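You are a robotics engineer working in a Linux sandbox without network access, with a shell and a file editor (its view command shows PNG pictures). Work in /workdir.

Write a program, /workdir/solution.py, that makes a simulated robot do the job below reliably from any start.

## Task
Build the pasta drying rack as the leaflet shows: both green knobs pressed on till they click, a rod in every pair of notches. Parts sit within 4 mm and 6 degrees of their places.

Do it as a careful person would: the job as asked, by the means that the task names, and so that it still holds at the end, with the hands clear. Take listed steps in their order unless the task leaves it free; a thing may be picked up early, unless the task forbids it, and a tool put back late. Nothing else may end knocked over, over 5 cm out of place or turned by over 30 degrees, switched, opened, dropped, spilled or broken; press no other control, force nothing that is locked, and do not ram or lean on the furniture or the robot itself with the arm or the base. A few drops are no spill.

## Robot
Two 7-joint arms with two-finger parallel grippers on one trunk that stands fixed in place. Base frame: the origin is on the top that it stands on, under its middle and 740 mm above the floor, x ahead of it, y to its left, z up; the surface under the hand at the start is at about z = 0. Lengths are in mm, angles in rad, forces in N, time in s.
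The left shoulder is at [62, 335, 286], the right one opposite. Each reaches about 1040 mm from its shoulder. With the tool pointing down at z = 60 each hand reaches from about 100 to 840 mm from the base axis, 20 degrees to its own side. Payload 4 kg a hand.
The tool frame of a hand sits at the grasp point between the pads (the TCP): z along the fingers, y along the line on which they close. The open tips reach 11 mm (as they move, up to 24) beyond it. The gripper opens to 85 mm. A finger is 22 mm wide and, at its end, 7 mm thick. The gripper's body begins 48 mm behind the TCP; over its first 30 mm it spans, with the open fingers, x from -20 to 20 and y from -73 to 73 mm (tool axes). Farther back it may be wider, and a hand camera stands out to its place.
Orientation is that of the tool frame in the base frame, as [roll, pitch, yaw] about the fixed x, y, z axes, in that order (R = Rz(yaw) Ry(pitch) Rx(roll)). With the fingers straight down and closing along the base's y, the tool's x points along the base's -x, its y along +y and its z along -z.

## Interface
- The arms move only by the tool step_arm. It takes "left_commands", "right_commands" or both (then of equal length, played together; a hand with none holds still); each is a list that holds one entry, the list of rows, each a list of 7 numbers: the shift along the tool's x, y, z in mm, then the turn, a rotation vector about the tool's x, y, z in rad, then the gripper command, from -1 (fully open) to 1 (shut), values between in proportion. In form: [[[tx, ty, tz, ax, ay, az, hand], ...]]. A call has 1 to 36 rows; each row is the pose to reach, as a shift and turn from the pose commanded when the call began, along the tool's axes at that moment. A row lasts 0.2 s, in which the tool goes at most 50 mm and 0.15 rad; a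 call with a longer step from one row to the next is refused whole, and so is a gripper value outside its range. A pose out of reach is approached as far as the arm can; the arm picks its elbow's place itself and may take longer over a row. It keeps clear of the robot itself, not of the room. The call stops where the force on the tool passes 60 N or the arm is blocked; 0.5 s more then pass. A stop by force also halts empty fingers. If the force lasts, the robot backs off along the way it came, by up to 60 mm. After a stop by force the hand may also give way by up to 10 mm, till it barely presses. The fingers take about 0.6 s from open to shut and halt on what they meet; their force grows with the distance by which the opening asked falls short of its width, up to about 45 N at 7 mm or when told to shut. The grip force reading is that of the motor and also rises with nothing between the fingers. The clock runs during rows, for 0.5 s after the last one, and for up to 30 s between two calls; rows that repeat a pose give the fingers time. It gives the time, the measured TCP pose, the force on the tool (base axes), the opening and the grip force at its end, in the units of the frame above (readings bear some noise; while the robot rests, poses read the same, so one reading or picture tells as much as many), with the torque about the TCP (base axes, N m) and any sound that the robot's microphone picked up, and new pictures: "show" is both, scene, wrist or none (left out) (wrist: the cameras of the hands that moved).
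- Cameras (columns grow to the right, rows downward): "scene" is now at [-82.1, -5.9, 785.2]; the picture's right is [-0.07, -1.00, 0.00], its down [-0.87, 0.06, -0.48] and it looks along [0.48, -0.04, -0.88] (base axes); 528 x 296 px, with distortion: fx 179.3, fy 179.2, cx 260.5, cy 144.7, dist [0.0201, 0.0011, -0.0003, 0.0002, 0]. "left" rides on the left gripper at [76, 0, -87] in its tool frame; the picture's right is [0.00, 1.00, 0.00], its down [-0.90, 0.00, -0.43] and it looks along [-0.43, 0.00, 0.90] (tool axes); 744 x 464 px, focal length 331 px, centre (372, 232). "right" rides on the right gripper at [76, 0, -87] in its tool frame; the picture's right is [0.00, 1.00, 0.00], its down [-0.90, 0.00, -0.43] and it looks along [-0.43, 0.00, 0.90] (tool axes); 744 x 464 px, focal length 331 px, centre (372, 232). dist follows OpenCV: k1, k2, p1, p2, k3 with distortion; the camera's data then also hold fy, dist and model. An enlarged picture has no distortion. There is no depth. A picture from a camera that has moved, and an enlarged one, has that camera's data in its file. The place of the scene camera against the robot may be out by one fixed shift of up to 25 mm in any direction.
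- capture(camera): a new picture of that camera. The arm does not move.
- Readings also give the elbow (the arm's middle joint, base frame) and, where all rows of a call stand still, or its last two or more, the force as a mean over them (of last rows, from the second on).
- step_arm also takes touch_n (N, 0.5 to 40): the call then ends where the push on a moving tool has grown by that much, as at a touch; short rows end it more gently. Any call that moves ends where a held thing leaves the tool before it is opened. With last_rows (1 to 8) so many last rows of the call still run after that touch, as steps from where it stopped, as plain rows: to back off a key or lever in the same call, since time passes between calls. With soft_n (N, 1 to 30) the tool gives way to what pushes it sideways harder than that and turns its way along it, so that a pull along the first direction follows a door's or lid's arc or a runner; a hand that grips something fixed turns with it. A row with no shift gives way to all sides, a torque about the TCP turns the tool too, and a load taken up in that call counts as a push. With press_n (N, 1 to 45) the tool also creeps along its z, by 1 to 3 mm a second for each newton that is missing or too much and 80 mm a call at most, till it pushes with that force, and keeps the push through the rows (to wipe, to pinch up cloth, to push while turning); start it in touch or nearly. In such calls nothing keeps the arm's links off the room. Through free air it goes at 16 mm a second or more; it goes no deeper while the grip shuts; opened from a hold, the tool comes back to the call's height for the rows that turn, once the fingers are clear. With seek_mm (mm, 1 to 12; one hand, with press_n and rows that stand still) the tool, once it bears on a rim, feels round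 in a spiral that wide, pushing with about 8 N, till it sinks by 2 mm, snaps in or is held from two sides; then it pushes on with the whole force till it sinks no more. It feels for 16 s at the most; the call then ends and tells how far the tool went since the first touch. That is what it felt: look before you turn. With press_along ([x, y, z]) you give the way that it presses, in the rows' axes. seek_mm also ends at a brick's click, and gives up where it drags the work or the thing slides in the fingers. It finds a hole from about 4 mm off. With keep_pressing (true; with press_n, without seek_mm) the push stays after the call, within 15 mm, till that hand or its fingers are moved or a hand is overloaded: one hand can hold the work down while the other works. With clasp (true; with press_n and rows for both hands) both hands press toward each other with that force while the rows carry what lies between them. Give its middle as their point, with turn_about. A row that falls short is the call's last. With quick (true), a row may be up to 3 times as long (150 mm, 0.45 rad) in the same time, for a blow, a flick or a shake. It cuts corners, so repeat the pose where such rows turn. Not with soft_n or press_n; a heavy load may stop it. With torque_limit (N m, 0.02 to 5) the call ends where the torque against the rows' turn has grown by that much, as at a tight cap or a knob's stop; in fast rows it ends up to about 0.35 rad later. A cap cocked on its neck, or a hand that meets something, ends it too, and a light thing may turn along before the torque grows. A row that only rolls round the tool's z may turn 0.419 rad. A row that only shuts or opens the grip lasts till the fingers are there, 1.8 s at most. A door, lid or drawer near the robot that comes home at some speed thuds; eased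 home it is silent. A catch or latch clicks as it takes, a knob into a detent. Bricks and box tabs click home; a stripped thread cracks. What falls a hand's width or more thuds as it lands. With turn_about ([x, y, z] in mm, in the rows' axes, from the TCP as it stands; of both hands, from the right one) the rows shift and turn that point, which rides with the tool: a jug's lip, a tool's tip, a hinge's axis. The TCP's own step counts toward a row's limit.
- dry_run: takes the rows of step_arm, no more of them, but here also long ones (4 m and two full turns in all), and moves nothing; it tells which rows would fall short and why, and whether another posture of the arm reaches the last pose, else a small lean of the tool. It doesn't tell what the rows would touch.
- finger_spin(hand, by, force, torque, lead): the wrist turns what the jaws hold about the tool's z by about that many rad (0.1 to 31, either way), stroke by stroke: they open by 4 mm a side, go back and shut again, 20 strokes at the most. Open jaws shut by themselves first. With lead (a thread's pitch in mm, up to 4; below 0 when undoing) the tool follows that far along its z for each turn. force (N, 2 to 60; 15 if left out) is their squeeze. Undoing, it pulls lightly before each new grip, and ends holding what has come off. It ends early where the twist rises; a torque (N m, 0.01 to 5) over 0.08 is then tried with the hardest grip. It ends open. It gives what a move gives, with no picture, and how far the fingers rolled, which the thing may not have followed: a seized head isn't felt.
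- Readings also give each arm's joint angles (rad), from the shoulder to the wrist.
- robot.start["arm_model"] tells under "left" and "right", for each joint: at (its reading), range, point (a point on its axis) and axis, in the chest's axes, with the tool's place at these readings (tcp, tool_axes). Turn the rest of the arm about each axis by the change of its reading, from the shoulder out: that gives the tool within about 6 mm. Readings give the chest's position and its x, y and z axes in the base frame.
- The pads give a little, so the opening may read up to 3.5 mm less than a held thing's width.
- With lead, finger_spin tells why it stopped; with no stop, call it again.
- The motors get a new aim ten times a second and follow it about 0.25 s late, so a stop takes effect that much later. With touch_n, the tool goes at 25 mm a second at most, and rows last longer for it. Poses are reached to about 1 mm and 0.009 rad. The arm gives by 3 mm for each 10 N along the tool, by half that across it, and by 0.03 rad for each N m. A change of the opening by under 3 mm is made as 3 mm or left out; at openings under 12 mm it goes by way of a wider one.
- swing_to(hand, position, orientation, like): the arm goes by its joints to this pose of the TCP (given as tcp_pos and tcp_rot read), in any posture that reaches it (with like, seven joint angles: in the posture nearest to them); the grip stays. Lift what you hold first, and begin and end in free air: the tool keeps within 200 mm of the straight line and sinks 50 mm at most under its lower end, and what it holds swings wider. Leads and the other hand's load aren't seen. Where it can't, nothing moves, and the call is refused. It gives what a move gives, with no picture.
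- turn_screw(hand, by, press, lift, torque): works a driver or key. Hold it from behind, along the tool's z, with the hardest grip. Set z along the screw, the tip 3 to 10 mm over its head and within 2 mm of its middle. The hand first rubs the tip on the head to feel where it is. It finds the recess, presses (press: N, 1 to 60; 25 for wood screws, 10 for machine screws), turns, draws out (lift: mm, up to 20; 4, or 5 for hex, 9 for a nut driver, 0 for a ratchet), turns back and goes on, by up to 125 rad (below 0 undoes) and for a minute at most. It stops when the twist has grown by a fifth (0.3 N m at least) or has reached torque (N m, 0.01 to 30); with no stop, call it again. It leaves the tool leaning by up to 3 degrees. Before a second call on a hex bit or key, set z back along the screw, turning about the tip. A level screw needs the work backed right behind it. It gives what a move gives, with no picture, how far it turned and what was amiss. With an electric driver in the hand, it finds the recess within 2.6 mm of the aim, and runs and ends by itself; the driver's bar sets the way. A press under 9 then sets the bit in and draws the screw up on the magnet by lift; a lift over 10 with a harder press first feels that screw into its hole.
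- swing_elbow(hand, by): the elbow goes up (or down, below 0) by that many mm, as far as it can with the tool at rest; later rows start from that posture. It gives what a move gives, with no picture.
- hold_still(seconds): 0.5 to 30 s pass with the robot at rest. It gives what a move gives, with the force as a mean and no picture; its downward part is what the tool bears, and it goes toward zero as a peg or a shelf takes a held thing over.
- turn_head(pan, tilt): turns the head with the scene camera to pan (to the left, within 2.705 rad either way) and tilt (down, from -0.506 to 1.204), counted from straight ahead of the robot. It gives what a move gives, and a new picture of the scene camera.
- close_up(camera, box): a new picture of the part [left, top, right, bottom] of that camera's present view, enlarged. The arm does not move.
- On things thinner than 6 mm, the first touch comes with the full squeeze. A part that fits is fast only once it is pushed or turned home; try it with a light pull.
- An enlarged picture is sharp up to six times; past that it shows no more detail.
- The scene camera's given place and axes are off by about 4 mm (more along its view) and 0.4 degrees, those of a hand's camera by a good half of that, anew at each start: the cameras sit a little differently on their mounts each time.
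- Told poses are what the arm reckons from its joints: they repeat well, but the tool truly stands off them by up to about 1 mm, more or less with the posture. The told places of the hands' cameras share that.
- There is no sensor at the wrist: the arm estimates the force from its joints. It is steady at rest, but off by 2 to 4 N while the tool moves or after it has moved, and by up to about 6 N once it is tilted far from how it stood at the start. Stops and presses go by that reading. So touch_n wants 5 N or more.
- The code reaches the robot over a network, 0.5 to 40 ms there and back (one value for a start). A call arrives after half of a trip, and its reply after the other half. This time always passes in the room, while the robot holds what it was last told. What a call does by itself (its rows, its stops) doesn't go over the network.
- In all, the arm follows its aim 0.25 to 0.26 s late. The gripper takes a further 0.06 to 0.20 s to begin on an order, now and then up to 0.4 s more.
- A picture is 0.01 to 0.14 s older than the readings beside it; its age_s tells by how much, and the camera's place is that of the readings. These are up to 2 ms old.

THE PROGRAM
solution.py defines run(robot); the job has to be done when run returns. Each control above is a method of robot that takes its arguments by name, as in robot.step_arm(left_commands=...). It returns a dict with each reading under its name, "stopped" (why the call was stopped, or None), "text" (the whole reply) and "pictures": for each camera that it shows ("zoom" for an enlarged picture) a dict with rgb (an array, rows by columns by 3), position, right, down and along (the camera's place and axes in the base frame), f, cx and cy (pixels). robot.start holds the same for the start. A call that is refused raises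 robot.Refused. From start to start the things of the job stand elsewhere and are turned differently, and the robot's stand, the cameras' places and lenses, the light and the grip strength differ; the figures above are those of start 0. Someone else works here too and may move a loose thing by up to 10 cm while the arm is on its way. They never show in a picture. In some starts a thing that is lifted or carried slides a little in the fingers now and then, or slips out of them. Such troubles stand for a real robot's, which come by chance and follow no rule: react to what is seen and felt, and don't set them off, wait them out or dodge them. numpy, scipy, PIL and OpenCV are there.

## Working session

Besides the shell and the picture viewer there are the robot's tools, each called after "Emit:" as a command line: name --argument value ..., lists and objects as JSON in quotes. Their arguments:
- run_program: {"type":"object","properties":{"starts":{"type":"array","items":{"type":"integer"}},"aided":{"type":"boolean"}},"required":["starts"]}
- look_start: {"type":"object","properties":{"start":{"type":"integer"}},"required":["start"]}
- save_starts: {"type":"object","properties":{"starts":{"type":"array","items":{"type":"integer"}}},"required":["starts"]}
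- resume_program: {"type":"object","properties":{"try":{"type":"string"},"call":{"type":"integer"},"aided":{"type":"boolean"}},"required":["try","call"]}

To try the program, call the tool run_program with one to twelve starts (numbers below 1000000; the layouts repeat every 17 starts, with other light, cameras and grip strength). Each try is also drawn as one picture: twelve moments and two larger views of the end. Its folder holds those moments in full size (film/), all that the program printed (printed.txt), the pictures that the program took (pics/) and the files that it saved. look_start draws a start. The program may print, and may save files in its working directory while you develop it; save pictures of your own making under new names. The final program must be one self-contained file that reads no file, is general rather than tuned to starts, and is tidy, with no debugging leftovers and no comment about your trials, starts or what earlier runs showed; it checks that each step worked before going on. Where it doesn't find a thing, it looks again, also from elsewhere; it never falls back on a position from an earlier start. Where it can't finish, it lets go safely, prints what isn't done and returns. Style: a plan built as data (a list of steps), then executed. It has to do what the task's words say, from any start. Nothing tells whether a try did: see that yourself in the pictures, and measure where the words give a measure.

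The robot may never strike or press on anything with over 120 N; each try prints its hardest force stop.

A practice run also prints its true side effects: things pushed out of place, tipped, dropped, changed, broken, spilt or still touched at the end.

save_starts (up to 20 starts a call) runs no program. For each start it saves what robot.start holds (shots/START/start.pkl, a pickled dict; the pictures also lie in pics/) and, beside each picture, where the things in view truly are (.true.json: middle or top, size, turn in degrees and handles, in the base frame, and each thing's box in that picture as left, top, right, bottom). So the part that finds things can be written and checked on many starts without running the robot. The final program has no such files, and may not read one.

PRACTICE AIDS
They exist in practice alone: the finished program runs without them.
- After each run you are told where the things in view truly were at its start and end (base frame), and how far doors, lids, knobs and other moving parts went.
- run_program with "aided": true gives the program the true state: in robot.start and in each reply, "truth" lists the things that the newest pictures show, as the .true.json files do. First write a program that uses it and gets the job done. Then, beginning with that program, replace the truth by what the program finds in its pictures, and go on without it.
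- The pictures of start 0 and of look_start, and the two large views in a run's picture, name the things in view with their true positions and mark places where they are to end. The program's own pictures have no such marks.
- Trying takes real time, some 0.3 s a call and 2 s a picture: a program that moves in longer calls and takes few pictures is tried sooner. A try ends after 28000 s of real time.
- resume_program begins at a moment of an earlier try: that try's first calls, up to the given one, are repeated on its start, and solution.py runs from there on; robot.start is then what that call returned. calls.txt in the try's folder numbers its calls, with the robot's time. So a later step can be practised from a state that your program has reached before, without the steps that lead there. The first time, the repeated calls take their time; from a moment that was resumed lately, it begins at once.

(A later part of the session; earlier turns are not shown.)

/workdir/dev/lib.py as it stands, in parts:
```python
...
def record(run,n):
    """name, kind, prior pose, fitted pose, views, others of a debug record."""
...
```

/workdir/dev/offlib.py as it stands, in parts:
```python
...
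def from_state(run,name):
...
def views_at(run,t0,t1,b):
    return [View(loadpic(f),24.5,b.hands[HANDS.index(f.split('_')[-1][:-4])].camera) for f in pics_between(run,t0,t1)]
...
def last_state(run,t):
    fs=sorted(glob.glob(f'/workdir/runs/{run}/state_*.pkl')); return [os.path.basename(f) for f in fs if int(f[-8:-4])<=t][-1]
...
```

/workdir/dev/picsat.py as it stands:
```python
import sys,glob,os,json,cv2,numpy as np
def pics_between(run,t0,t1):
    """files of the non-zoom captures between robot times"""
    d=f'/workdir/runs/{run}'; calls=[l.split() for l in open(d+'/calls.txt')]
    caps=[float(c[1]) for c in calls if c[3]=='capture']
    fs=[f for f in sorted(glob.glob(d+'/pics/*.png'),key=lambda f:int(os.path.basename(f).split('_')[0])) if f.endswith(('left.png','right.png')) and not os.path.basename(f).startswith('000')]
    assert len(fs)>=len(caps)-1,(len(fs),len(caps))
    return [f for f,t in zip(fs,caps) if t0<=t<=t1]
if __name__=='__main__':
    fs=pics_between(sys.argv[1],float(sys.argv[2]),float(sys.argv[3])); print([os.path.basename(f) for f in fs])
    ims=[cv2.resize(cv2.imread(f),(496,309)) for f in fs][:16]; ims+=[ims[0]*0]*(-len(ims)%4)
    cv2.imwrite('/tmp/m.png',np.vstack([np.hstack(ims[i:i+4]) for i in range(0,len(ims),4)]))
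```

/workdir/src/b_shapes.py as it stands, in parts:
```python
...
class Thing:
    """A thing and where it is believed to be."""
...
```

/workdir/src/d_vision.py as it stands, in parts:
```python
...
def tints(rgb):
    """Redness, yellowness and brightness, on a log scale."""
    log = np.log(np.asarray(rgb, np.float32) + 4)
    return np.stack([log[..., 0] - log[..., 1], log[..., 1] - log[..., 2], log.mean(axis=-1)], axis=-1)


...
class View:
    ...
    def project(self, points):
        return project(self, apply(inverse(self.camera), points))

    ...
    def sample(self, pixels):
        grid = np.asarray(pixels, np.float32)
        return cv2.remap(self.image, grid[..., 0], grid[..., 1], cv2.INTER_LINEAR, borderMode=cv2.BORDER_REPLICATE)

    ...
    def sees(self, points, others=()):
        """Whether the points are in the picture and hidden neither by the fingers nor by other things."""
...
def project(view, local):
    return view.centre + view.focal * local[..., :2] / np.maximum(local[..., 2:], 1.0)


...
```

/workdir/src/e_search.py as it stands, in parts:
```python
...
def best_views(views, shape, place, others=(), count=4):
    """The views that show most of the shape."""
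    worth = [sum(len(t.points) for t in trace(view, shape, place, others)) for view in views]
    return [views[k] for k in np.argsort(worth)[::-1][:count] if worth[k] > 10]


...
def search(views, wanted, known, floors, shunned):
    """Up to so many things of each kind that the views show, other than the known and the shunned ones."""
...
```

```bash
cd /workdir && cat > /tmp/e7.py <<'E'
exec(open('/workdir/dev/offlib.py').read())
import re
def rough(thing,views,others):
    points = thing.middle + np.linspace(-120,120,61)[:,None]*thing.axis; steps=[]
    for view in views:
        seen=view.sees(points,others); light=tints(view.sample(view.project(points)[None]))[0,:,2]
        steps+=list(np.abs(np.diff(light))[seen[1:]&seen[:-1]])
    return np.percentile(steps,[50,70,85]).round(3) if steps else None
FALSE={(21,102),(53,113),(55,116),(55,130),(55,185),(55,212),(57,196),(57,218),(57,232),(57,280),(57,308)}
for d in sorted(glob.glob('/workdir/runs/0[12][019]_start*')):
    run=d.split('/')[-1]
    if not run[:3] in ('019','020','021'): continue
    L=open(d+'/log.txt').readlines(); last=None
    for l in L:
        if '] things' in l: last=float(l[1:7])
        m=re.search(r'fit examine rod .* sup ([\d.]+) fill ([\d.]+).* len (\d+) #(\d+)',l)
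        if not m or float(m[1])<0.4: continue
        key=(int(run[-2:]),int(m[4]))
        if key not in FALSE and float(m[1])>0.93 and float(m[2])>0.6: continue
        name,kind,p0,p1,views,others=record(run,key[1]); th=Thing(kind,p1)
        b=from_state(run,last_state(run,float(l[1:7]))); vs=best_views(views_at(run,last-75,last+0.1,b),th.shape,p0,others)
        print('FALSE' if key in FALSE else 'true ',key,m[1],m[2],rough(th,views,others),'survey',rough(Thing(kind,p0),vs,others),flush=True)
E
export OMP_NUM_THREADS=1; python3 /tmp/e7.py | sort
```

```text
FALSE (21, 102) 0.52 0.47 [0.151 0.315 0.584] survey [0.097 0.174 0.336]
FALSE (53, 113) 0.61 0.52 [0.105 0.181 0.518] survey [0.058 0.135 0.22 ]
FALSE (55, 116) 0.64 0.54 [0.14  0.336 0.716] survey [0.072 0.119 0.219]
FALSE (55, 130) 0.56 0.41 [0.208 0.295 0.6  ] survey [0.052 0.092 0.141]
FALSE (55, 185) 0.63 0.59 [0.145 0.312 0.628] survey [0.062 0.136 0.244]
FALSE (55, 212) 0.67 0.47 [0.147 0.271 0.368] survey [0.069 0.151 0.243]
FALSE (57, 196) 0.65 0.57 [0.121 0.195 0.372] survey [0.066 0.154 0.259]
FALSE (57, 218) 0.46 0.49 [0.224 0.622 0.888] survey [0.066 0.107 0.19 ]
FALSE (57, 232) 0.60 0.52 [0.133 0.206 0.401] survey [0.094 0.173 0.247]
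FALSE (57, 280) 0.73 0.52 [0.101 0.211 0.277] survey [0.06  0.121 0.192]
FALSE (57, 308) 0.44 0.44 [0.327 0.593 0.764] survey [0.061 0.112 0.2  ]
true  (17, 134) 0.90 0.77 [0.006 0.012 0.018] survey [0.017 0.034 0.057]
true  (20, 54) 1.00 0.56 [0.008 0.013 0.019] survey [0.007 0.01  0.015]
true  (20, 68) 1.00 0.49 [0.01  0.015 0.02 ] survey [0.006 0.01  0.014]
true  (21, 75) 0.98 0.43 [0.011 0.016 0.021] survey [0.007 0.011 0.016]
true  (22, 44) 0.90 1.00 [0.011 0.024 0.031] survey [0.007 0.012 0.016]
true  (22, 51) 0.85 0.98 [0.007 0.016 0.025] survey [0.007 0.011 0.015]
true  (22, 75) 0.93 1.00 [0.007 0.014 0.028] survey [0.009 0.014 0.02 ]
true  (25, 48) 0.91 0.98 [0.01  0.02  0.026] survey [0.008 0.013 0.019]
true  (25, 99) 0.87 1.00 [0.01  0.015 0.02 ] survey [0.011 0.017 0.024]
true  (26, 44) 0.93 0.99 [0.009 0.013 0.018] survey [0.005 0.008 0.011]
true  (26, 51) 0.95 0.55 [0.006 0.01  0.015] survey [0.006 0.01  0.013]
true  (26, 72) 0.96 0.45 [0.007 0.009 0.013] survey [0.005 0.008 0.011]
true  (28, 79) 0.99 0.59 [0.007 0.01  0.014] survey [0.004 0.006 0.009]
true  (28, 86) 0.98 0.53 [0.004 0.008 0.014] survey [0.005 0.007 0.01 ]
true  (30, 86) 1.00 0.60 [0.005 0.01  0.015] survey [0.006 0.01  0.014]
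true  (31, 46) 0.86 1.00 [0.012 0.02  0.029] survey [0.006 0.009 0.012]
true  (31, 60) 0.93 0.95 [0.008 0.013 0.021] survey [0.005 0.009 0.012]
true  (31, 67) 0.92 0.81 [0.009 0.014 0.018] survey [0.004 0.006 0.009]
true  (32, 52) 0.90 1.00 [0.01  0.014 0.02 ] survey [0.008 0.011 0.015]
true  (32, 59) 0.87 1.00 [0.013 0.026 0.036] survey [0.007 0.01  0.015]
true  (32, 66) 0.81 0.92 [0.01  0.015 0.025] survey [0.006 0.009 0.013]
true  (32, 73) 0.89 0.85 [0.008 0.015 0.026] survey [0.007 0.011 0.016]
true  (33, 75) 0.98 0.49 [0.008 0.015 0.02 ] survey [0.01  0.014 0.021]
true  (33, 89) 0.97 0.48 [0.006 0.012 0.015] survey [0.009 0.013 0.018]
true  (42, 82) 0.82 0.85 [0.014 0.019 0.027] survey [0.028 0.05  0.119]
true  (52, 101) 0.69 0.84 [0.013 0.019 0.025] survey [0.012 0.02  0.033]
true  (52, 130) 0.86 0.99 [0.016 0.027 0.037] survey [0.015 0.022 0.028]
true  (53, 127) 0.91 0.96 [0.007 0.011 0.019] survey [0.012 0.018 0.026]
true  (54, 127) 0.75 0.90 [0.008 0.014 0.025] survey [0.007 0.011 0.015]
true  (55, 144) 0.97 0.56 [0.009 0.011 0.016] survey [0.005 0.009 0.012]
true  (55, 178) 0.88 0.54 [0.007 0.011 0.014] survey [0.006 0.008 0.012]
```

```bash
cd /workdir && ls && wc -l src/*.py && cat src/a_geometry.py src/b_shapes.py
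```

```text
dev
pics
runs
shots
solution.py
src
src_bak_021
start0
    83 src/a_geometry.py
   235 src/b_shapes.py
    88 src/c_kinematics.py
   328 src/d_vision.py
   203 src/e_search.py
   145 src/f_hand.py
   222 src/g_motion.py
   172 src/h_plan.py
   168 src/i_workshop.py
   395 src/j_builder.py
    39 src/z_run.py
  2078 total
import itertools
from contextlib import suppress
from dataclasses import dataclass, field, replace

import cv2
import numpy as np
from scipy.ndimage import map_coordinates
from scipy.sparse.csgraph import dijkstra
from scipy.spatial import ConvexHull
from scipy.spatial.distance import cdist
from scipy.spatial.transform import Rotation

# ----------------------------------------------------------------------------
# Poses (4 x 4 matrices; mm and rad)
# ----------------------------------------------------------------------------

HANDS = ("left", "right")
X, Y, Z = np.eye(3)


def pose(position=(0, 0, 0), turn=(0, 0, 0)):
    """A pose from a position and a rotation vector or rotation matrix."""
    out = np.eye(4)
    turn = np.asarray(turn, float)
    out[:3, :3] = turn if turn.ndim == 2 else cv2.Rodrigues(turn)[0]
    out[:3, 3] = position
    return out


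def shift(x=0.0, y=0.0, z=0.0):
    return pose((x, y, z))


def spin(axis, angle):
    return pose(turn=axis * angle)


def inverse(a):
    return pose(-a[:3, :3].T @ a[:3, 3], a[:3, :3].T)


def apply(a, points):
    return np.asarray(points, float) @ a[:3, :3].T + a[:3, 3]


def turn_of(a):
    return Rotation.from_matrix(a[:3, :3]).as_rotvec()


def yaw_of(a):
    return float(np.arctan2(a[1, 0], a[0, 0]))


def gap(a, b):
    """The distance and the angle between two poses."""
    d = inverse(a) @ b
    return float(np.linalg.norm(d[:3, 3])), float(np.linalg.norm(turn_of(d)))


def blend(a, b, share):
    d = inverse(a) @ b
    return a @ pose(d[:3, 3] * share, turn_of(d) * share)


def unit(v):
    v = np.asarray(v, float)
    return v / np.maximum(np.linalg.norm(v, axis=-1, keepdims=True), 1e-9)


def wrap(angle):
    return (angle + np.pi) % (2 * np.pi) - np.pi


TOOL_DOWN = pose(turn=np.diag([-1.0, 1.0, -1.0]))


def tool_down(position, heading, lean=0.0):
    """The tool pointing down, its camera toward the heading, the fingers leaning toward the camera's side."""
    return shift(*position) @ spin(Z, heading + np.pi) @ TOOL_DOWN @ spin(Y, lean)


class Trouble(Exception):
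    """Something did not go as planned."""
# ----------------------------------------------------------------------------
# The kit: sizes of the parts and their shapes
# ----------------------------------------------------------------------------

SLAB_TOP, SOCKET_TOP, POST_SPAN = 22.0, 52.0, 105.0
SHOULDER, TENON_TOP, PIN_TOP = 200.0, 225.5, 249.3
ARM_HEIGHT, NOTCH_FLOOR, BAR_HEIGHT, KNOB_HEIGHT = 26.0, 16.0, 12.0, 26.0
NOTCHES = (-110.0, -75.0, -40.0, 40.0, 75.0, 110.0)
ROD_RADIUS, BOARD_TOP = 6.0, 8.0
KNOB_TILT = 1.42  # of a knob that lies on its side


def corners_of(low, high):
    return np.array(list(itertools.product(*zip(low, high))), float)


def box_distance(points, low, high):
    x, y, z = (np.abs(points - (low + high) / 2) - (high - low) / 2).T
    outside = np.sqrt(np.maximum(x, 0) ** 2 + np.maximum(y, 0) ** 2 + np.maximum(z, 0) ** 2)
    return outside + np.minimum(np.maximum(np.maximum(x, y), z), 0)


class Shape:
    """A thing in its own frame: convex pieces, and the sharp edges by which it is recognised."""

    def __init__(self, colour=None):
        self.colour = colour
        self.hulls = []
        self.planes = []
        self.boxes = np.zeros((0, 2, 3))
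        self.edges = np.zeros((0, 2, 3))
        self.rounds = []
        self.parts = [self]

    def joined(self, other):
        """A shape of two materials."""
        both = Shape()
        both.parts, both.boxes = [self, other], np.r_[self.boxes, other.boxes]
        both.hulls, both.planes = self.hulls + other.hulls, self.planes + other.planes
        return both

    def piece(self, vertices):
        vertices = np.asarray(vertices, float)
        self.hulls.append(vertices)
        self.planes.append(np.unique(np.round(ConvexHull(vertices).equations, 4), axis=0))
        self.boxes = np.r_[self.boxes, [[vertices.min(axis=0), vertices.max(axis=0)]]]
        return self

    def loop(self, points):
        points = np.asarray(points, float)
        self.edges = np.r_[self.edges, np.stack([points, np.roll(points, -1, axis=0)], axis=1)]
        return self

    def line(self, start, end):
        self.edges = np.r_[self.edges, [[start, end]]]
        return self

    def block(self, low, high, edges=True):
        corners = corners_of(low, high)
        for i, j in itertools.combinations(range(8), 2):
            if edges and i ^ j in (1, 2, 4):
                self.line(corners[i], corners[j])
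        return self.piece(corners)

    def square(self, x, z, side, y=0.0):
        return self.loop([(x + a * side / 2, y + b * side / 2, z) for a, b in ((1, 1), (-1, 1), (-1, -1), (1, -1))])

    def circle(self, x, z, radius):
        return self.loop(self._rings([(radius, z)], 16) + [x, 0, 0])

    def lathe(self, profile, frame=np.eye(4)):
        """A convex piece turned about the frame's z, from (radius, height) pairs."""
        self.rounds.append(apply(frame, self._rings(profile, 48)))
        return self.piece(apply(frame, self._rings(profile, 20)))

    def slab(self, low, high, radius):
        """A block with rounded edges, of whose outline only the upper edges count: its sides lie in shadow."""
        bulge = radius * unit([v for v in itertools.product((-1, -0.41, 0, 0.41, 1), repeat=3) if np.abs(v).max() == 1])
        surface = (corners_of(np.add(low, radius), np.subtract(high, radius))[:, None] + bulge).reshape(-1, 3)
        self.rounds.append(surface[surface[:, 2] > high[2] - 1.01 * radius])
        self.piece(corners_of(low, high))
        self.planes[-1] = np.array([[*n, 0.15 - (surface @ n).max()] for n in unit(
            [v for v in itertools.product((-1, 0, 1), repeat=3) if any(v)])])
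        return self

    @staticmethod
    def _rings(profile, count):
        angles = np.arange(count) * 2 * np.pi / count
        return np.array([(r * np.cos(a), r * np.sin(a), z) for r, z in profile for a in angles])

    @property
    def bounds(self):
        return self.boxes[:, 0].min(axis=0), self.boxes[:, 1].max(axis=0)

    def blocks(self, starts, end, grow=0.0):
        """Whether the segments from the starts to the end pass through the shape, grown by that much."""
        hit = np.zeros(len(starts), bool)
        for planes in self.planes:
            near = starts @ planes[:, :3].T + planes[:, 3] - grow
            far = planes[:, :3] @ end + planes[:, 3] - grow
            with np.errstate(divide="ignore", invalid="ignore"):
                share = near / (near - far)
            enter = np.where(near > 0, np.where(far < 0, share, 2.0), 0.0).max(axis=1)
            leave = np.where((near <= 0) & (far > 0), share, 1.0).min(axis=1)
            hit |= enter < leave
        return hit

    def distance(self, points):
        """The signed distance from the points to the boxes round the pieces."""
        distance = box_distance(points, *self.bounds)
        near = np.flatnonzero(distance < 90)
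        if len(self.boxes) > 1 and len(near):
            distance[near] = np.min([box_distance(points[near], *box) for box in self.boxes], axis=0)
        return distance


def base_shape():
    sockets = Shape("brass")
    for x in (-POST_SPAN, POST_SPAN):
        for side in (-1, 1):
            sockets.block((x + side * 12.7, -16, SLAB_TOP), (x + side * 16, 16, SOCKET_TOP), edges=False)
            sockets.block((x - 16, side * 12.7, SLAB_TOP), (x + 16, side * 16, SOCKET_TOP), edges=False)
            for other in (-1, 1):
                sockets.line((x + side * 16, other * 16, SLAB_TOP), (x + side * 16, other * 16, SOCKET_TOP))
        for z, side in ((SOCKET_TOP, 32.1), (SOCKET_TOP, 25.6), (SLAB_TOP, 32.1)):
            sockets.square(x, z, side)
    return Shape("marble").slab((-135, -65, 0), (135, 65, SLAB_TOP), 2.5).joined(sockets)


def post_shape():
    wood = Shape("walnut").block((-12, -12, 1.5), (12, 12, SHOULDER)).block((-6, -6, SHOULDER), (6, 6, TENON_TOP - 1.5))
    for half, z, narrow_z in ((12, 1.5, 0), (6, TENON_TOP - 1.5, TENON_TOP)):
        wood.piece(np.r_[corners_of((-half, -half, z), (half, half, z)),
                         corners_of((1.5 - half, 1.5 - half, narrow_z), (half - 1.5, half - 1.5, narrow_z))])
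        wood.square(0, narrow_z, 2 * half - 3)
    pin = Shape("brass").lathe([(4, TENON_TOP), (4, PIN_TOP - 0.8), (3.2, PIN_TOP)])
    return wood.joined(pin.circle(0, PIN_TOP - 0.8, 4).circle(0, PIN_TOP, 3.2))


def arm_shape():
    shape = Shape("walnut").block((-128, -11, 0), (128, 11, NOTCH_FLOOR), edges=False)
    profile = [(-128, 0), (-128, ARM_HEIGHT)]
    for x in NOTCHES:
        flank = [(7.9, ARM_HEIGHT), (6.4, ARM_HEIGHT - 2.2), (6.4, NOTCH_FLOOR)]
        profile += [(x - dx, z) for dx, z in flank] + [(x + dx, z) for dx, z in flank[::-1]]
    profile += [(128, ARM_HEIGHT), (128, 0)]
    for y in (-11, 11):
        shape.loop([(x, y, z) for x, z in profile])
    for x, z in profile:
        if z != ARM_HEIGHT - 2.2:
            shape.line((x, -11, z), (x, 11, z))
    for tooth in [profile[:5]] + [profile[k:k + 6] for k in range(5, 35, 6)] + [profile[-5:]]:
        shape.piece([(x, y, z) for x, z in tooth for y in (-11, 11)])
    return shape.square(0, ARM_HEIGHT, 13.2).square(0, 0, 13.2)


def bar_shape():
    shape = Shape("walnut").block((-120, -11, 0), (120, 11, BAR_HEIGHT))
    for x, z in itertools.product((-POST_SPAN, POST_SPAN), (0, BAR_HEIGHT)):
        shape.circle(x, z, 4.75)
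    return shape


def knob_shape():
    head = [(8.5 + 4 * np.cos(a), middle + side * 4 * np.sin(a))
            for middle, side in ((17, -1), (KNOB_HEIGHT - 4, 1)) for a in np.linspace(0, np.pi / 2, 5)]
    return Shape("green").lathe([(8.5, 0), (9, 0.5), (9, 13)]).lathe(head).circle(0, 0, 4.3)


def rod_shape():
    return Shape("beech").lathe([(5, -135), (ROD_RADIUS, -134), (ROD_RADIUS, 134), (5, 135)], spin(Y, np.pi / 2))


def fingertip(width):
    """How far the finger tips reach beyond the TCP at this opening."""
    return 24.0 + 57.15 * (np.sqrt(1 - (width / 114.3 - 0.103) ** 2) - 0.9947)


def gripper_shape(width):
    """The fingers and the palm in the tool frame, as far as they can hide things from the camera."""
    shape, half, tip = Shape(), width / 2, fingertip(width)
    for side in (-1, 1):
        outlines = [
            (11, [(half, tip), (half + 7, tip), (half + 7, tip - 38), (half, tip - 38)]),
            (8, [(half + 7, tip - 6), (half + 14, tip - 6), (half + 14, tip - 46), (half + 7, tip - 46)]),
            (15, [(half + 8, tip - 40), (half + 32, tip - 43), (73, -72), (45, -85)]),
            (20, [(half, tip - 39), (half + 14, tip - 44), (22, -85), (6, -85)]),
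        ]
        for depth, outline in outlines:
            shape.piece([(x, side * y, z) for y, z in outline for x in (-depth, depth)])
    return shape.block((-20, -24, -90), (20, 24, -48), edges=False)


SHAPES = {"base": base_shape(), "post": post_shape(), "arm": arm_shape(), "bar": bar_shape(),
          "knob": knob_shape(), "rod": rod_shape(),
          "leaflet": Shape("marble").block((-210, 0, -2), (210, 305, 0)),
          "holder": Shape().block((-19, -19, 0), (19, 19, 18)),
          "unseen": Shape().block((170, -1000, 0), (1000, 1000, 275)),
          "wall": Shape().block((690, -1500, 0), (1500, 1500, 1500))}


@dataclass(eq=False)
class Thing:
    """A thing and where it is believed to be."""
    kind: str
    pose: np.ndarray

    @property
    def shape(self):
        return SHAPES[self.kind]

    @property
    def middle(self):
        return apply(self.pose, np.mean(self.shape.bounds, axis=0))

    @property
    def axis(self):
        """The direction of its greatest length."""
        return self.pose[:3, np.ptp(self.shape.bounds, axis=0).argmax()]

    @property
    def is_long(self):
        return np.ptp(self.shape.bounds, axis=0).max() > 100

    @property
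    def is_lying(self):
        return self.is_long and abs(self.axis[2]) < 0.7

    @property
    def heading(self):
        return float(np.arctan2(self.axis[1], self.axis[0]))

    @property
    def bottom(self):
        return apply(self.pose, np.concatenate(self.shape.hulls))[:, 2].min()
```

```bash
cd /workdir && cat src/d_vision.py src/e_search.py
```

```text
# ----------------------------------------------------------------------------
# Pictures, colours and the fitting of shapes to pictures
# ----------------------------------------------------------------------------

CAMERA_MOUNT = pose((76, 0, -87), np.array([[0, -0.902, -0.4317], [1, 0, 0], [0, -0.4317, 0.902]]))
SPACING = 4.0


def ramp(values, low, high):
    return np.clip((values - low) / (high - low), 0, 1)


def tints(rgb):
    """Redness, yellowness and brightness, on a log scale."""
    log = np.log(np.asarray(rgb, np.float32) + 4)
    return np.stack([log[..., 0] - log[..., 1], log[..., 1] - log[..., 2], log.mean(axis=-1)], axis=-1)


def table_tint(rgb):
    """The tint of the bare table top, which is the commonest bright, yellowish colour in view."""
    values = tints(cv2.GaussianBlur(rgb[:300], (0, 0), 1.5)[::3, ::3]).reshape(-1, 3)
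    values = values[values[:, 2] > np.percentile(values[:, 2], 40)]
    centre = np.array([0.16, 0.27, np.median(values[:, 2])])
    for radius in (0.16, 0.12, 0.09, 0.07):
        near = np.linalg.norm(values[:, :2] - centre[:2], axis=1) < radius
        if near.sum() > 50:
            centre = np.median(values[near], axis=0)
    return centre


def likeness(colour, tint):
    """How much tints, taken relative to the table's, look like a material (0 to 1)."""
    red, yellow, light = np.moveaxis(tint, -1, 0)
    if colour == "walnut":
        return ramp(red - 0.6 * np.maximum(yellow, 0), 0.0, 0.09) * ramp(-light, 0.15, 0.4) * ramp(-yellow, -0.35, -0.2)
    if colour == "green":
        return ramp(-red, 0.24, 0.4) * ramp(yellow, -0.2, -0.05)
    if colour == "brass":
        return ramp(yellow - np.maximum(red, 0), 0.22, 0.42) * ramp(red, -0.25, -0.12)
    if colour == "marble":
        return ramp(-yellow, 0.05, 0.12) * ramp(light, -0.3, -0.05)
    if colour == "beech":
        return ramp(yellow + red, 0.05, 0.17) * ramp(yellow - 0.7 * red, -0.02, 0.05) * ramp(-yellow, -0.6, -0.45)
    return ramp(-np.hypot(red, yellow), -0.14, -0.08) * ramp(light, -0.6, -0.4)


@dataclass(eq=False)
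class Camera:
    """A hand camera: the table's tint in its pictures, and how it sits off its told pose."""
    table: np.ndarray
    correction: np.ndarray = field(default_factory=lambda: np.eye(4))


class View:
    """A picture of a hand camera, with the camera's and the tool's pose in the base frame."""

    def __init__(self, picture, width, source):
        axes = np.array([picture["right"], picture["down"], picture["along"]], float).T
        self.told = pose(picture["position"], Rotation.from_matrix(axes).as_matrix())
        self.tool = self.told @ inverse(CAMERA_MOUNT)
        self.source = source
        self.focal = float(picture["f"])
        self.coarseness = np.sqrt(self.focal / 331)
        self.centre = np.array([picture["cx"], picture["cy"]], float) - 0.5
        self.image = cv2.GaussianBlur(np.asarray(picture["rgb"], np.float32), (0, 0), 0.7)
        self.size = np.array(self.image.shape[1::-1])
        self.gripper = gripper_shape(width)
        DEBUG('view', self, width)
        self.load = []
        self.table = np.r_[source.table[:2], table_brightness(picture["rgb"], source.table)]

    @property
    def camera(self):
        return self.told @ self.source.correction

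    def project(self, points):
        return project(self, apply(inverse(self.camera), points))

    def depth(self, points):
        return apply(inverse(self.camera), points)[..., 2]

    def inside(self, pixels, margin=3):
        return ((pixels >= margin) & (pixels <= self.size - 1 - margin)).all(axis=-1)

    def sample(self, pixels):
        grid = np.asarray(pixels, np.float32)
        return cv2.remap(self.image, grid[..., 0], grid[..., 1], cv2.INTER_LINEAR, borderMode=cv2.BORDER_REPLICATE)

    def like(self, colour, rgb=None):
        return likeness(colour, tints(self.image if rgb is None else rgb) - self.table)

    def sees(self, points, others=()):
        """Whether the points are in the picture and hidden neither by the fingers nor by other things."""
        seen = self.inside(self.project(points)) & (self.depth(points) > 20)
        for shape, place, grow in [(self.gripper, self.tool, 1.2)] + [(o.shape, o.pose, 0.3) for o in [*self.load, *others]]:
            if seen.any():
                back = inverse(place)
                seen[seen] = ~shape.blocks(apply(back, points[seen]), apply(back, self.camera[:3, 3]), grow)
        return seen

    def unhidden(self, things=()):
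        """A mask of the picture that leaves out the fingers and the things."""
        mask = np.ones(self.image.shape[:2], np.uint8)
        for shape, place in [(self.gripper, self.tool)] + [(thing.shape, thing.pose) for thing in [*self.load, *things]]:
            for corners in (apply(place, hull) for hull in shape.hulls):
                if self.depth(corners).min() > 5:
                    cv2.fillConvexPoly(mask, cv2.convexHull(np.int32(self.project(corners))), 0)
        return cv2.erode(mask, np.ones((5, 5), np.uint8))


def project(view, local):
    return view.centre + view.focal * local[..., :2] / np.maximum(local[..., 2:], 1.0)


@dataclass
class Trace:
    """Points on the visible edges of one material in one view, and the picture's edges near each."""
    view: View
    colour: str
    points: np.ndarray
    pixels: np.ndarray
    normals: np.ndarray
    outline: np.ndarray
    scale: np.ndarray
    offsets: np.ndarray = None
    strengths: np.ndarray = None


def trace(view, shape, place, others=()):
    """Where the shape's edges should appear, a Trace for each material. On an outline the normals point outward."""
    to_camera = inverse(view.camera) @ place
    back = inverse(to_camera)
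    tracks = []
    for part in shape.parts:
        edges = [part.edges]
        for vertices in part.rounds:
            hull = cv2.convexHull(np.float32(project(view, apply(to_camera, vertices))), returnPoints=False)[:, 0]
            edges.append(np.stack([vertices[hull], vertices[np.roll(hull, -1)]], axis=1))
        edges = np.concatenate(edges)
        counts = np.maximum(np.linalg.norm(edges[:, 1] - edges[:, 0], axis=1) / 0.4, 1).astype(int)
        which = np.repeat(np.arange(len(edges)), counts)
        step = ((edges[:, 1] - edges[:, 0]) / counts[:, None])[which]
        points = edges[which, 0] + step * (np.arange(len(which)) - (np.cumsum(counts) - counts)[which] + 0.5)[:, None]
        local = apply(to_camera, points)
        pixels = project(view, local)
        along = project(view, apply(to_camera, points + step)) - pixels
        run = np.cumsum(np.minimum(np.linalg.norm(along, axis=1), 50)) // (SPACING * view.coarseness)
        keep = np.flatnonzero((np.diff(run, prepend=0) > 0) & view.inside(pixels) & (local[:, 2] > 20))
        keep = keep[~shape.blocks(points[keep], back[:3, 3], -0.15)]
        keep = keep[view.sees(apply(place, points[keep]), others)]
        if len(keep) < 3:
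            continue
        pixels, scale = pixels[keep], view.focal / local[keep, 2]
        normals = unit(along[keep] @ [[0, 1], [-1, 0]])
        covered = []
        for side in (-1, 1):
            probe = pixels + side * normals * np.maximum(1.0, 0.4 * scale)[:, None]
            rays = np.c_[(probe - view.centre) / view.focal, np.ones(len(probe))] * 3000
            covered.append(part.blocks(apply(back, rays), back[:3, 3]))
        normals[covered[1] & ~covered[0]] *= -1
        outline = covered[0] != covered[1]
        shown = outline | (which[keep] < len(part.edges))
        if shown.any():
            tracks.append(Trace(view, part.colour, *(a[shown] for a in (points[keep], pixels, normals, outline, scale))))
    return tracks


def match(track, reach):
    """Notes the strongest edges of the picture within reach (mm) across each traced point."""
    view = track.view
    span = np.clip(reach * track.scale, 2.5, 50.0)[:, None]
    offsets = np.arange(-np.ceil(span.max()) - 2, np.ceil(span.max()) + 2.1, 0.5)
    grid = track.pixels[:, None] + offsets[None, :, None] * track.normals[:, None]
    sideways = (track.normals @ [[0, 1], [-1, 0]])[:, None] * view.coarseness
    profile = sum(view.sample(grid + k * sideways) for k in (-1.2, 0, 1.2)) / 3
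    slope = np.linalg.norm(profile[:, 5:-3] - profile[:, 3:-5], axis=2)
    contrast = slope / (np.linalg.norm(profile[:, 4:-4], axis=2) + 40)
    like = view.like(track.colour, profile)
    border = np.maximum(like[:, :-8] - like[:, 8:], -0.3)
    offsets = offsets[4:-4]
    before, after = np.roll(slope, 1, axis=1), np.roll(slope, -1, axis=1)
    peak = (slope >= before) & (slope > after) & (np.abs(offsets) < span) & view.inside(grid[:, 4:-4], 1)
    strength = peak * ramp(contrast, 0.012, 0.06) * (1 + np.minimum(contrast, 0.3)) * np.where(
        track.outline[:, None], 0.3 + 0.7 * border, 0.35)
    fine = np.clip(0.5 * (before - after) / np.minimum(before - 2 * slope + after, -1e-6), -1, 1)
    best = np.argsort(-strength, axis=1)[:, :5]
    track.offsets = np.take_along_axis(offsets + 0.5 * fine, best, axis=1)
    track.strengths = np.take_along_axis(strength, best, axis=1)
    return track


def settle(tracks, frames_of, values, sigma, reach, starts=1):
    """The values (prior: zero, within sigma) that best lay the tracks on the pictures' edges, and their spread.

    frames_of(values) gives each track's camera-from-shape pose. The search is begun at so many
    starts, spread over the reach, so that it isn't caught by a neighbouring parallel edge.
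    """
    def across(guess):
        return np.concatenate([((project(t.view, apply(frame, t.points)) - t.pixels) * t.normals).sum(axis=1)
                               for t, frame in zip(tracks, frames_of(guess))])

    jac = np.stack([(across(values + step) - across(values - step)) / 0.002 for step in np.diag(sigma * 0.001)], axis=1)
    offsets, strengths, scale = (np.concatenate([getattr(t, name) for t in tracks]).astype(np.float32)
                                 for name in ("offsets", "strengths", "scale"))
    offsets -= across(values)[:, None]
    noise = np.concatenate([np.full(len(t.points), 0.45 * t.view.coarseness) for t in tracks])
    share = np.concatenate([np.full(len(t.points), (1 + len(t.points) / 30) ** -0.5) for t in tracks])
    outer = (jac[:, :, None] * jac[:, None]).reshape(len(jac), -1)
    eye, here = np.eye(len(values)), values / sigma
    modes = np.linalg.eigh(jac.T @ jac)[1]
    extent = np.minimum(1.0, 0.6 * reach / np.percentile(np.abs(jac @ modes) / scale[:, None] + 1e-9, 98, axis=0))
    changes = (np.random.default_rng(0).normal(size=(starts, len(values))) * extent) @ modes.T
    changes[0] = 0
    for factor in (0.45, 0.3, 0.2, 0.13, 0.08, 0.05, 0.05):
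        width = np.maximum(factor * reach * scale, 1.3 * noise).astype(np.float32)
        miss = offsets - (changes @ jac.T).astype(np.float32)[..., None]
        pull = strengths / (1 + (miss / width[:, None]) ** 2) ** 2
        nearest = pull.argmax(axis=2)
        pull = pull.max(axis=2) * share
        weight = pull / noise**2
        normal = (weight @ outer).reshape(-1, *eye.shape) + eye
        wanted = offsets[np.arange(len(offsets)), nearest]
        changes = np.linalg.solve(normal, ((weight * wanted) @ jac - here)[..., None])[..., 0]
    best = np.argmax(pull.sum(axis=1) - 0.5 * ((here + changes) ** 2).sum(axis=1))
    return values + changes[best] * sigma, sigma * np.sqrt(np.diag(np.linalg.inv(normal[best])))


def search_rounds(reach):
    """The reach (mm) and the number of starts of each round of a fit."""
    rounds = []
    while reach > 1.6:
        rounds.append((reach, 60))
        reach /= 2.2
    return rounds + [(1.5, 12), (0.8, 1)]


@dataclass
class Fit:
    """A fitted pose. found, missed: mm of its edges that the pictures show and lack. length: of its outline alone.
    support: the share of the outline that is found. fill: how much the colour inside is the part's own.
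    """
    pose: np.ndarray
    spread: np.ndarray = None
    found: float = 0.0
    missed: float = 0.0
    length: float = 0.0
    support: float = 0.0
    fill: float = 0.0

    @property
    def evidence(self):
        return self.found - 0.8 * self.missed

    @property
    def good(self):
        return self.length > 20 and self.support > (0.65 if self.fill > 0.35 else 0.8)


def fit(shape, start, views, sigma, reach, others=(), frame=None):
    """Fits the shape's pose to the views. sigma: how far it may shift and turn in the frame (default: at its middle)."""
    if frame is None:
        frame = start @ shift(*np.mean(shape.bounds, axis=0))
    sigma, inner = np.asarray(sigma, float), inverse(frame) @ start
    values, spread = np.zeros(6), sigma

    def placed(guess):
        return frame @ pose(guess[:3], guess[3:]) @ inner

    for width, starts in search_rounds(reach):
        tracks = [match(t, width) for view in views for t in trace(view, shape, placed(values), others)]
        if not tracks:
            return Fit(start, sigma)
        backs = [inverse(t.view.camera) for t in tracks]
        values, spread = settle(tracks, lambda guess: np.array(backs) @ placed(guess), values, sigma, width, starts)
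    return judge(shape, placed(values), views, others, spread)


def judge(shape, place, views, others=(), spread=None):
    """How well the views bear out that the shape is at this place."""
    columns = []
    for track in [match(t, 0.8) for view in views for t in trace(view, shape, place, others)]:
        near = np.abs(track.offsets) < np.maximum(1.1, 0.6 * track.scale)[:, None]
        inward = track.pixels - track.normals * np.maximum(2.0, 1.2 * track.scale)[:, None]
        columns.append(np.c_[(near & (track.strengths > 0.08)).any(axis=1), track.outline,
                             SPACING * track.view.coarseness / track.scale,
                             track.view.like(track.colour, track.view.sample(inward[None]))[0]])
    if not columns or not np.concatenate(columns)[:, 1].any():
        return Fit(place, spread)
    hits, outline, lengths, fills = np.concatenate(columns).T
    outline = outline > 0
    return Fit(place, spread, lengths @ hits, lengths @ (1 - hits), lengths[outline].sum(), hits[outline].mean(), fills[outline].mean())


def table_brightness(rgb, table):
    """The table's brightness in this picture, whose exposure is its own."""
    values = tints(cv2.GaussianBlur(rgb, (0, 0), 1.5)[::4, ::4]).reshape(-1, 3)
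    bare = (np.linalg.norm(values[:, :2] - table[:2], axis=1) < 0.07) & (values[:, 2] > table[2] - 0.6)
    return float(np.median(values[bare, 2])) if bare.mean() > 0.03 else table[2]


def exposure_step(view, zoomed, box):
    """How much brighter an enlarged picture is than the part of the view that it shows."""
    left, top, right, bottom = np.round(box).astype(int)
    return float(tints(zoomed.image[::4, ::4])[..., 2].mean() - tints(view.image[top:bottom, left:right])[..., 2].mean())


def calibrate(cameras, views, base, others):
    """Corrects the cameras' poses, and the base's, so that all views agree on the base."""
    sigma = np.r_[5, 5, 0.3, 0.001, 0.001, 0.03, np.tile([2, 2, 2.5, 0.004, 0.004, 0.004], len(cameras))]
    level = shift(*base.pose[:2, 3]) @ spin(Z, yaw_of(base.pose))
    values = np.r_[np.zeros(6), np.ravel([[*c.correction[:3, 3], *turn_of(c.correction)] for c in cameras])]

    def poses(guess):
        change, *corrections = (pose(six[:3], six[3:]) for six in guess.reshape(-1, 6))
        return level @ change, dict(zip(cameras, corrections))

    def frames_of(guess):
        place, corrections = poses(guess)
        return [inverse(t.view.told @ corrections[t.view.source]) @ place for t in tracks]

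    places = [fit(base.shape, level, [view], [5, 5, 3, 0.003, 0.003, 0.02], 9, others).pose for view in views]
    for reach, width in ((1.2, 12), (1.2, 4), (1.5, 1.5), (0.8, 0.8)):
        tracks = [match(t, reach) for view, place in zip(views, places) for t in trace(view, base.shape, place, others)]
        values = settle(tracks, frames_of, values, sigma, width)[0]
        base.pose, corrections = poses(values)
        places = places if width > 4 else [base.pose] * len(views)
        for camera in cameras:
            camera.correction = corrections[camera]
# ----------------------------------------------------------------------------
# Finding things anywhere on the table
# ----------------------------------------------------------------------------

CELL = 2.5
TABLE_AREA = np.array([(-80.0, -780.0), (660.0, 780.0)])
QUARTER = np.pi / 2
LOW_FLOORS = {"base": [0], "post": [5], "arm": [5], "bar": [5], "knob": [4], "rod": [20, 4]}


@dataclass(eq=False)
class Rest:
    """One way for a thing to lie, how likely it is, and the turns about the vertical that its footprint leaves open."""
    kind: str
    turn: np.ndarray
    odds: float = 1.0
    headings: tuple = (0.0,)

    def placed(self, x, y, floor, heading):
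        """The thing's pose with its middle over the point and its lowest point on the floor."""
        shape = SHAPES[self.kind]
        middle = apply(self.turn, np.mean(shape.parts[0].bounds, axis=0))
        bottom = apply(self.turn, np.concatenate(shape.hulls))[:, 2].min()
        return shift(x, y, floor) @ spin(Z, heading) @ shift(-middle[0], -middle[1], -bottom) @ self.turn

    @property
    def size(self):
        return np.ptp(apply(self.turn, np.concatenate(SHAPES[self.kind].parts[0].hulls)), axis=0)


BOTH_WAYS = (0.0, np.pi)
RESTS = [Rest("base", np.eye(4)),
         Rest("post", np.eye(4), 1.0, (0.0, 0.52, 1.05)),
         Rest("post", spin(Y, QUARTER), 0.75, BOTH_WAYS),
         Rest("arm", np.eye(4)),
         Rest("arm", spin(X, QUARTER), 0.75, BOTH_WAYS),
         Rest("arm", spin(X, np.pi), 0.75),
         Rest("arm", spin(Y, QUARTER), 0.5, tuple(np.arange(12) * np.pi / 6)),
         Rest("bar", np.eye(4)),
         Rest("bar", spin(X, QUARTER), 0.6),
         Rest("knob", np.eye(4)),
         Rest("knob", spin(Y, KNOB_TILT), 0.9, tuple(np.arange(10) * np.pi / 5)),
         Rest("knob", spin(X, np.pi), 0.8),
         Rest("rod", np.eye(4))]


class Overview:
    """Pictures laid together as if seen from straight above."""

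    def __init__(self, views, known=()):
        self.views, self.origin = views, TABLE_AREA[0]
        self.size = tuple(((TABLE_AREA[1] - self.origin) / CELL).astype(int))
        self.open = [view.unhidden(known) for view in views]
        self.votes = {}

    def slice(self, colour, height):
        """From -1 to 1 for each cell: whether the pictures show this colour where it would be at this height."""
        if colour not in self.votes:
            self.votes[colour] = [np.dstack([(2 * view.like(colour) - 1) * mask, mask]).astype(np.float32)
                                  for view, mask in zip(self.views, self.open)]
        total = 0
        for view, votes in zip(self.views, self.votes[colour]):
            plane = inverse(view.camera)[:3] @ np.array([[CELL, 0, self.origin[0]], [0, CELL, self.origin[1]], [0, 0, height], [0, 0, 1]])
            lens = np.array([[view.focal, 0, view.centre[0]], [0, view.focal, view.centre[1]], [0, 0, 1]])
            total = total + cv2.warpPerspective(votes, lens @ plane, self.size, flags=cv2.INTER_LINEAR | cv2.WARP_INVERSE_MAP)
        return total[..., 0] / (total[..., 1] + 0.3)

    def patches(self, colour, heights, length, width, count):
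        """The likeliest places (x, y, heading) of patches of this colour and size that stand out from their surroundings."""
        votes = np.mean([self.slice(colour, height) for height in heights], axis=0)
        reach = int(np.hypot(length, width) / 2 / CELL) + 7
        dy, dx = np.mgrid[-reach:reach + 1, -reach:reach + 1] * CELL
        headings = np.arange(0, np.pi, 0.05 if length > 2 * width else 4)
        scores = []
        for heading in headings:
            along, across = dx * np.cos(heading) + dy * np.sin(heading), dy * np.cos(heading) - dx * np.sin(heading)
            outside = np.maximum(np.abs(along) - length / 2, np.abs(across) - width / 2)
            inner, ring = ramp(-outside, 0, CELL), (outside > 4) & (outside < 12)
            kernel = inner / inner.sum() - 0.5 * ring / ring.sum()
            scores.append(cv2.filter2D(votes, -1, kernel.astype(np.float32), borderType=cv2.BORDER_CONSTANT))
        best, heading = np.max(scores, axis=0), headings[np.argmax(scores, axis=0)]
        found = []
        while len(found) < count and best.max() > 0.25:
            row, column = np.unravel_index(best.argmax(), best.shape)
            found.append((*(self.origin + CELL * np.array([column, row])), heading[row, column]))
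            blank = ((float(column), float(row)), (1.3 * length / CELL, (width + 22) / CELL), float(np.degrees(heading[row, column])))
            cv2.fillConvexPoly(best, cv2.boxPoints(blank).astype(np.int32), 0)
        return found

    def sticks(self, colour, length, near, count):
        """The likeliest middles and directions of sticks of this colour and length that lean or hang near a place."""
        corner, cell = np.r_[self.origin, 0], np.array([CELL, CELL, 8])
        volume = np.dstack([self.slice(colour, height).T for height in np.arange(40) * cell[2]])
        solid = corner + cell * np.argwhere(volume > 0.5)
        solid = solid[(solid[:, 2] > 35) & (np.linalg.norm(solid[:, :2] - near[:2], axis=1) < 330)]
        if not len(solid):
            return []
        ends = solid[np.random.default_rng(0).integers(len(solid), size=(2, 100000))]
        ends = ends[:, np.abs(np.linalg.norm(ends[1] - ends[0], axis=1) / length - 0.65) < 0.3]
        middles, axes = ends.mean(axis=0), unit(ends[1] - ends[0])
        lines = middles[:, None] + axes[:, None] * np.linspace(-0.45, 0.45, 15)[:, None] * length

        def votes(points):
            return map_coordinates(volume, np.moveaxis((points - corner) / cell, -1, 0), order=1, cval=-1).mean(axis=1)

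        aside = 22 * unit(np.cross(axes, Z))[:, None]
        scores = votes(lines) - 0.25 * (votes(lines + aside) + votes(lines - aside))
        found = []
        while len(found) < count and scores.max(initial=0) > 0.5:
            best = scores.argmax()
            found.append((middles[best], axes[best]))
            scores[np.linalg.norm(np.cross(middles - middles[best], axes[best]), axis=1) < 20] = 0
        return found


def best_views(views, shape, place, others=(), count=4):
    """The views that show most of the shape."""
    worth = [sum(len(t.points) for t in trace(view, shape, place, others)) for view in views]
    return [views[k] for k in np.argsort(worth)[::-1][:count] if worth[k] > 10]


def same_thing(a, b):
    """Whether two things of one material take up much the same room."""
    if a.shape.parts[0].colour != b.shape.parts[0].colour:
        return False
    near = cdist(*(apply(thing.pose, part_spheres(thing.shape)[:, :3]) * [1, 1, 0.5] for thing in (a, b))) < 17
    return max(near.any(axis=0).mean(), near.any(axis=1).mean()) > 0.5


def strongest(fits):
    return max(fits, key=lambda result: result.evidence)


def fit_sliding(thing, views, sigma, reach, others=(), frame=None, span=0):
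    """Fits a thing and, if it is long, tries it up to span along its length too: little but its ends shows such a move."""
    result = fit(thing.shape, thing.pose, views, sigma, reach, others, frame)
    if not thing.is_long or not span:
        return result
    axis = Thing(thing.kind, result.pose).axis
    slid = strongest(judge(thing.shape, shift(*axis * distance) @ result.pose, views, others)
                     for distance in np.arange(-span, span + 1, 6) if distance)
    slid = fit(thing.shape, slid.pose, views, sigma, 5, others, frame)
    return strongest([result, slid]) if slid.missed < result.missed - 5 else result


def fit_resting(thing, views, others, span=0):
    """Fits a thing that stands or lies on something, keeping it level but for the slope of a long one."""
    frame = shift(*thing.middle) @ spin(Z, thing.heading)
    sigma = [6, 6, 2.5, 0.002, 0.03, 0.08] if thing.is_lying else [6, 6, 2.5, 0.002, 0.002, 0.3]
    return fit_sliding(thing, views, sigma, 9, others, frame, span)


def sightings(views, wanted, known, floors):
    """Fits of each wanted kind, in each way it can lie, wherever the views show a patch of its colour and size."""
    overview = Overview(views, known)
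    for rest in (rest for rest in RESTS if wanted.get(rest.kind)):
        shape, (length, width, height) = SHAPES[rest.kind], rest.size
        for floor in floors[rest.kind]:
            heights = floor + height * np.array([0.25, 0.5, 0.75] if height > 50 else [0.6])
            for x, y, heading in overview.patches(shape.parts[0].colour, heights, length, width, wanted[rest.kind] + 3):
                starts = [rest.placed(x, y, floor, heading + turn) for turn in rest.headings]
                chosen = best_views(views, shape, starts[0], known)
                for start in starts if chosen else ():
                    yield rest, fit_resting(Thing(rest.kind, start), chosen, known)


def search(views, wanted, known, floors, shunned):
    """Up to so many things of each kind that the views show, other than the known and the shunned ones."""
    merit = {}
    for rest, result in sorted(sightings(views, wanted, known, floors), key=lambda s: -s[0].odds * s[1].evidence):
        thing = Thing(rest.kind, result.pose)
        if result.support > 0.55 and result.fill > 0.3 and not any(same_thing(thing, other) for other in [*known, *shunned, *merit]):
            merit[thing] = result.support + 0.5 * rest.odds
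            DEBUG('sight', thing, result)
    ranked = sorted(merit, key=merit.get, reverse=True)
    return [thing for kind, count in wanted.items() for thing in [t for t in ranked if t.kind == kind][:count]]


def find_leaflet(views):
    """The leaflet, which leans back from a long white strip on the table; None if it isn't seen."""
    shape, fits = SHAPES["leaflet"], [Fit(None)]
    for x, y, heading in Overview(views).patches("marble", [3], 420, 14, 4):
        away = heading + (np.pi if x * np.sin(heading) - y * np.cos(heading) > 0 else 0)
        foot = shift(x, y) @ spin(Z, away) @ shift(y=-6)
        fits.append(fit(shape, foot @ spin(X, np.pi / 3), views, [15, 8, 1, 0.02, 0.002, 0.04], 14, frame=foot))
    best = strongest(fits)
    DEBUG('fit', 'leaflet', best)
    return Thing("leaflet", best.pose) if best.support > 0.4 else None


def first_base(cameras, views):
    """The base, with the cameras calibrated on it; None if it isn't seen."""
    before = [camera.correction for camera in cameras]
    for _, result in sorted(sightings(views, {"base": 1}, (), LOW_FLOORS), key=lambda item: -item[1].evidence)[:2]:
        base = Thing("base", result.pose)
        calibrate(cameras, views, base, ())
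        verdict = judge(base.shape, base.pose, views)
        DEBUG('fit', 'base', verdict)
        if verdict.support > 0.6:
            return base
        for camera, correction in zip(cameras, before):
            camera.correction = correction
    return None
```

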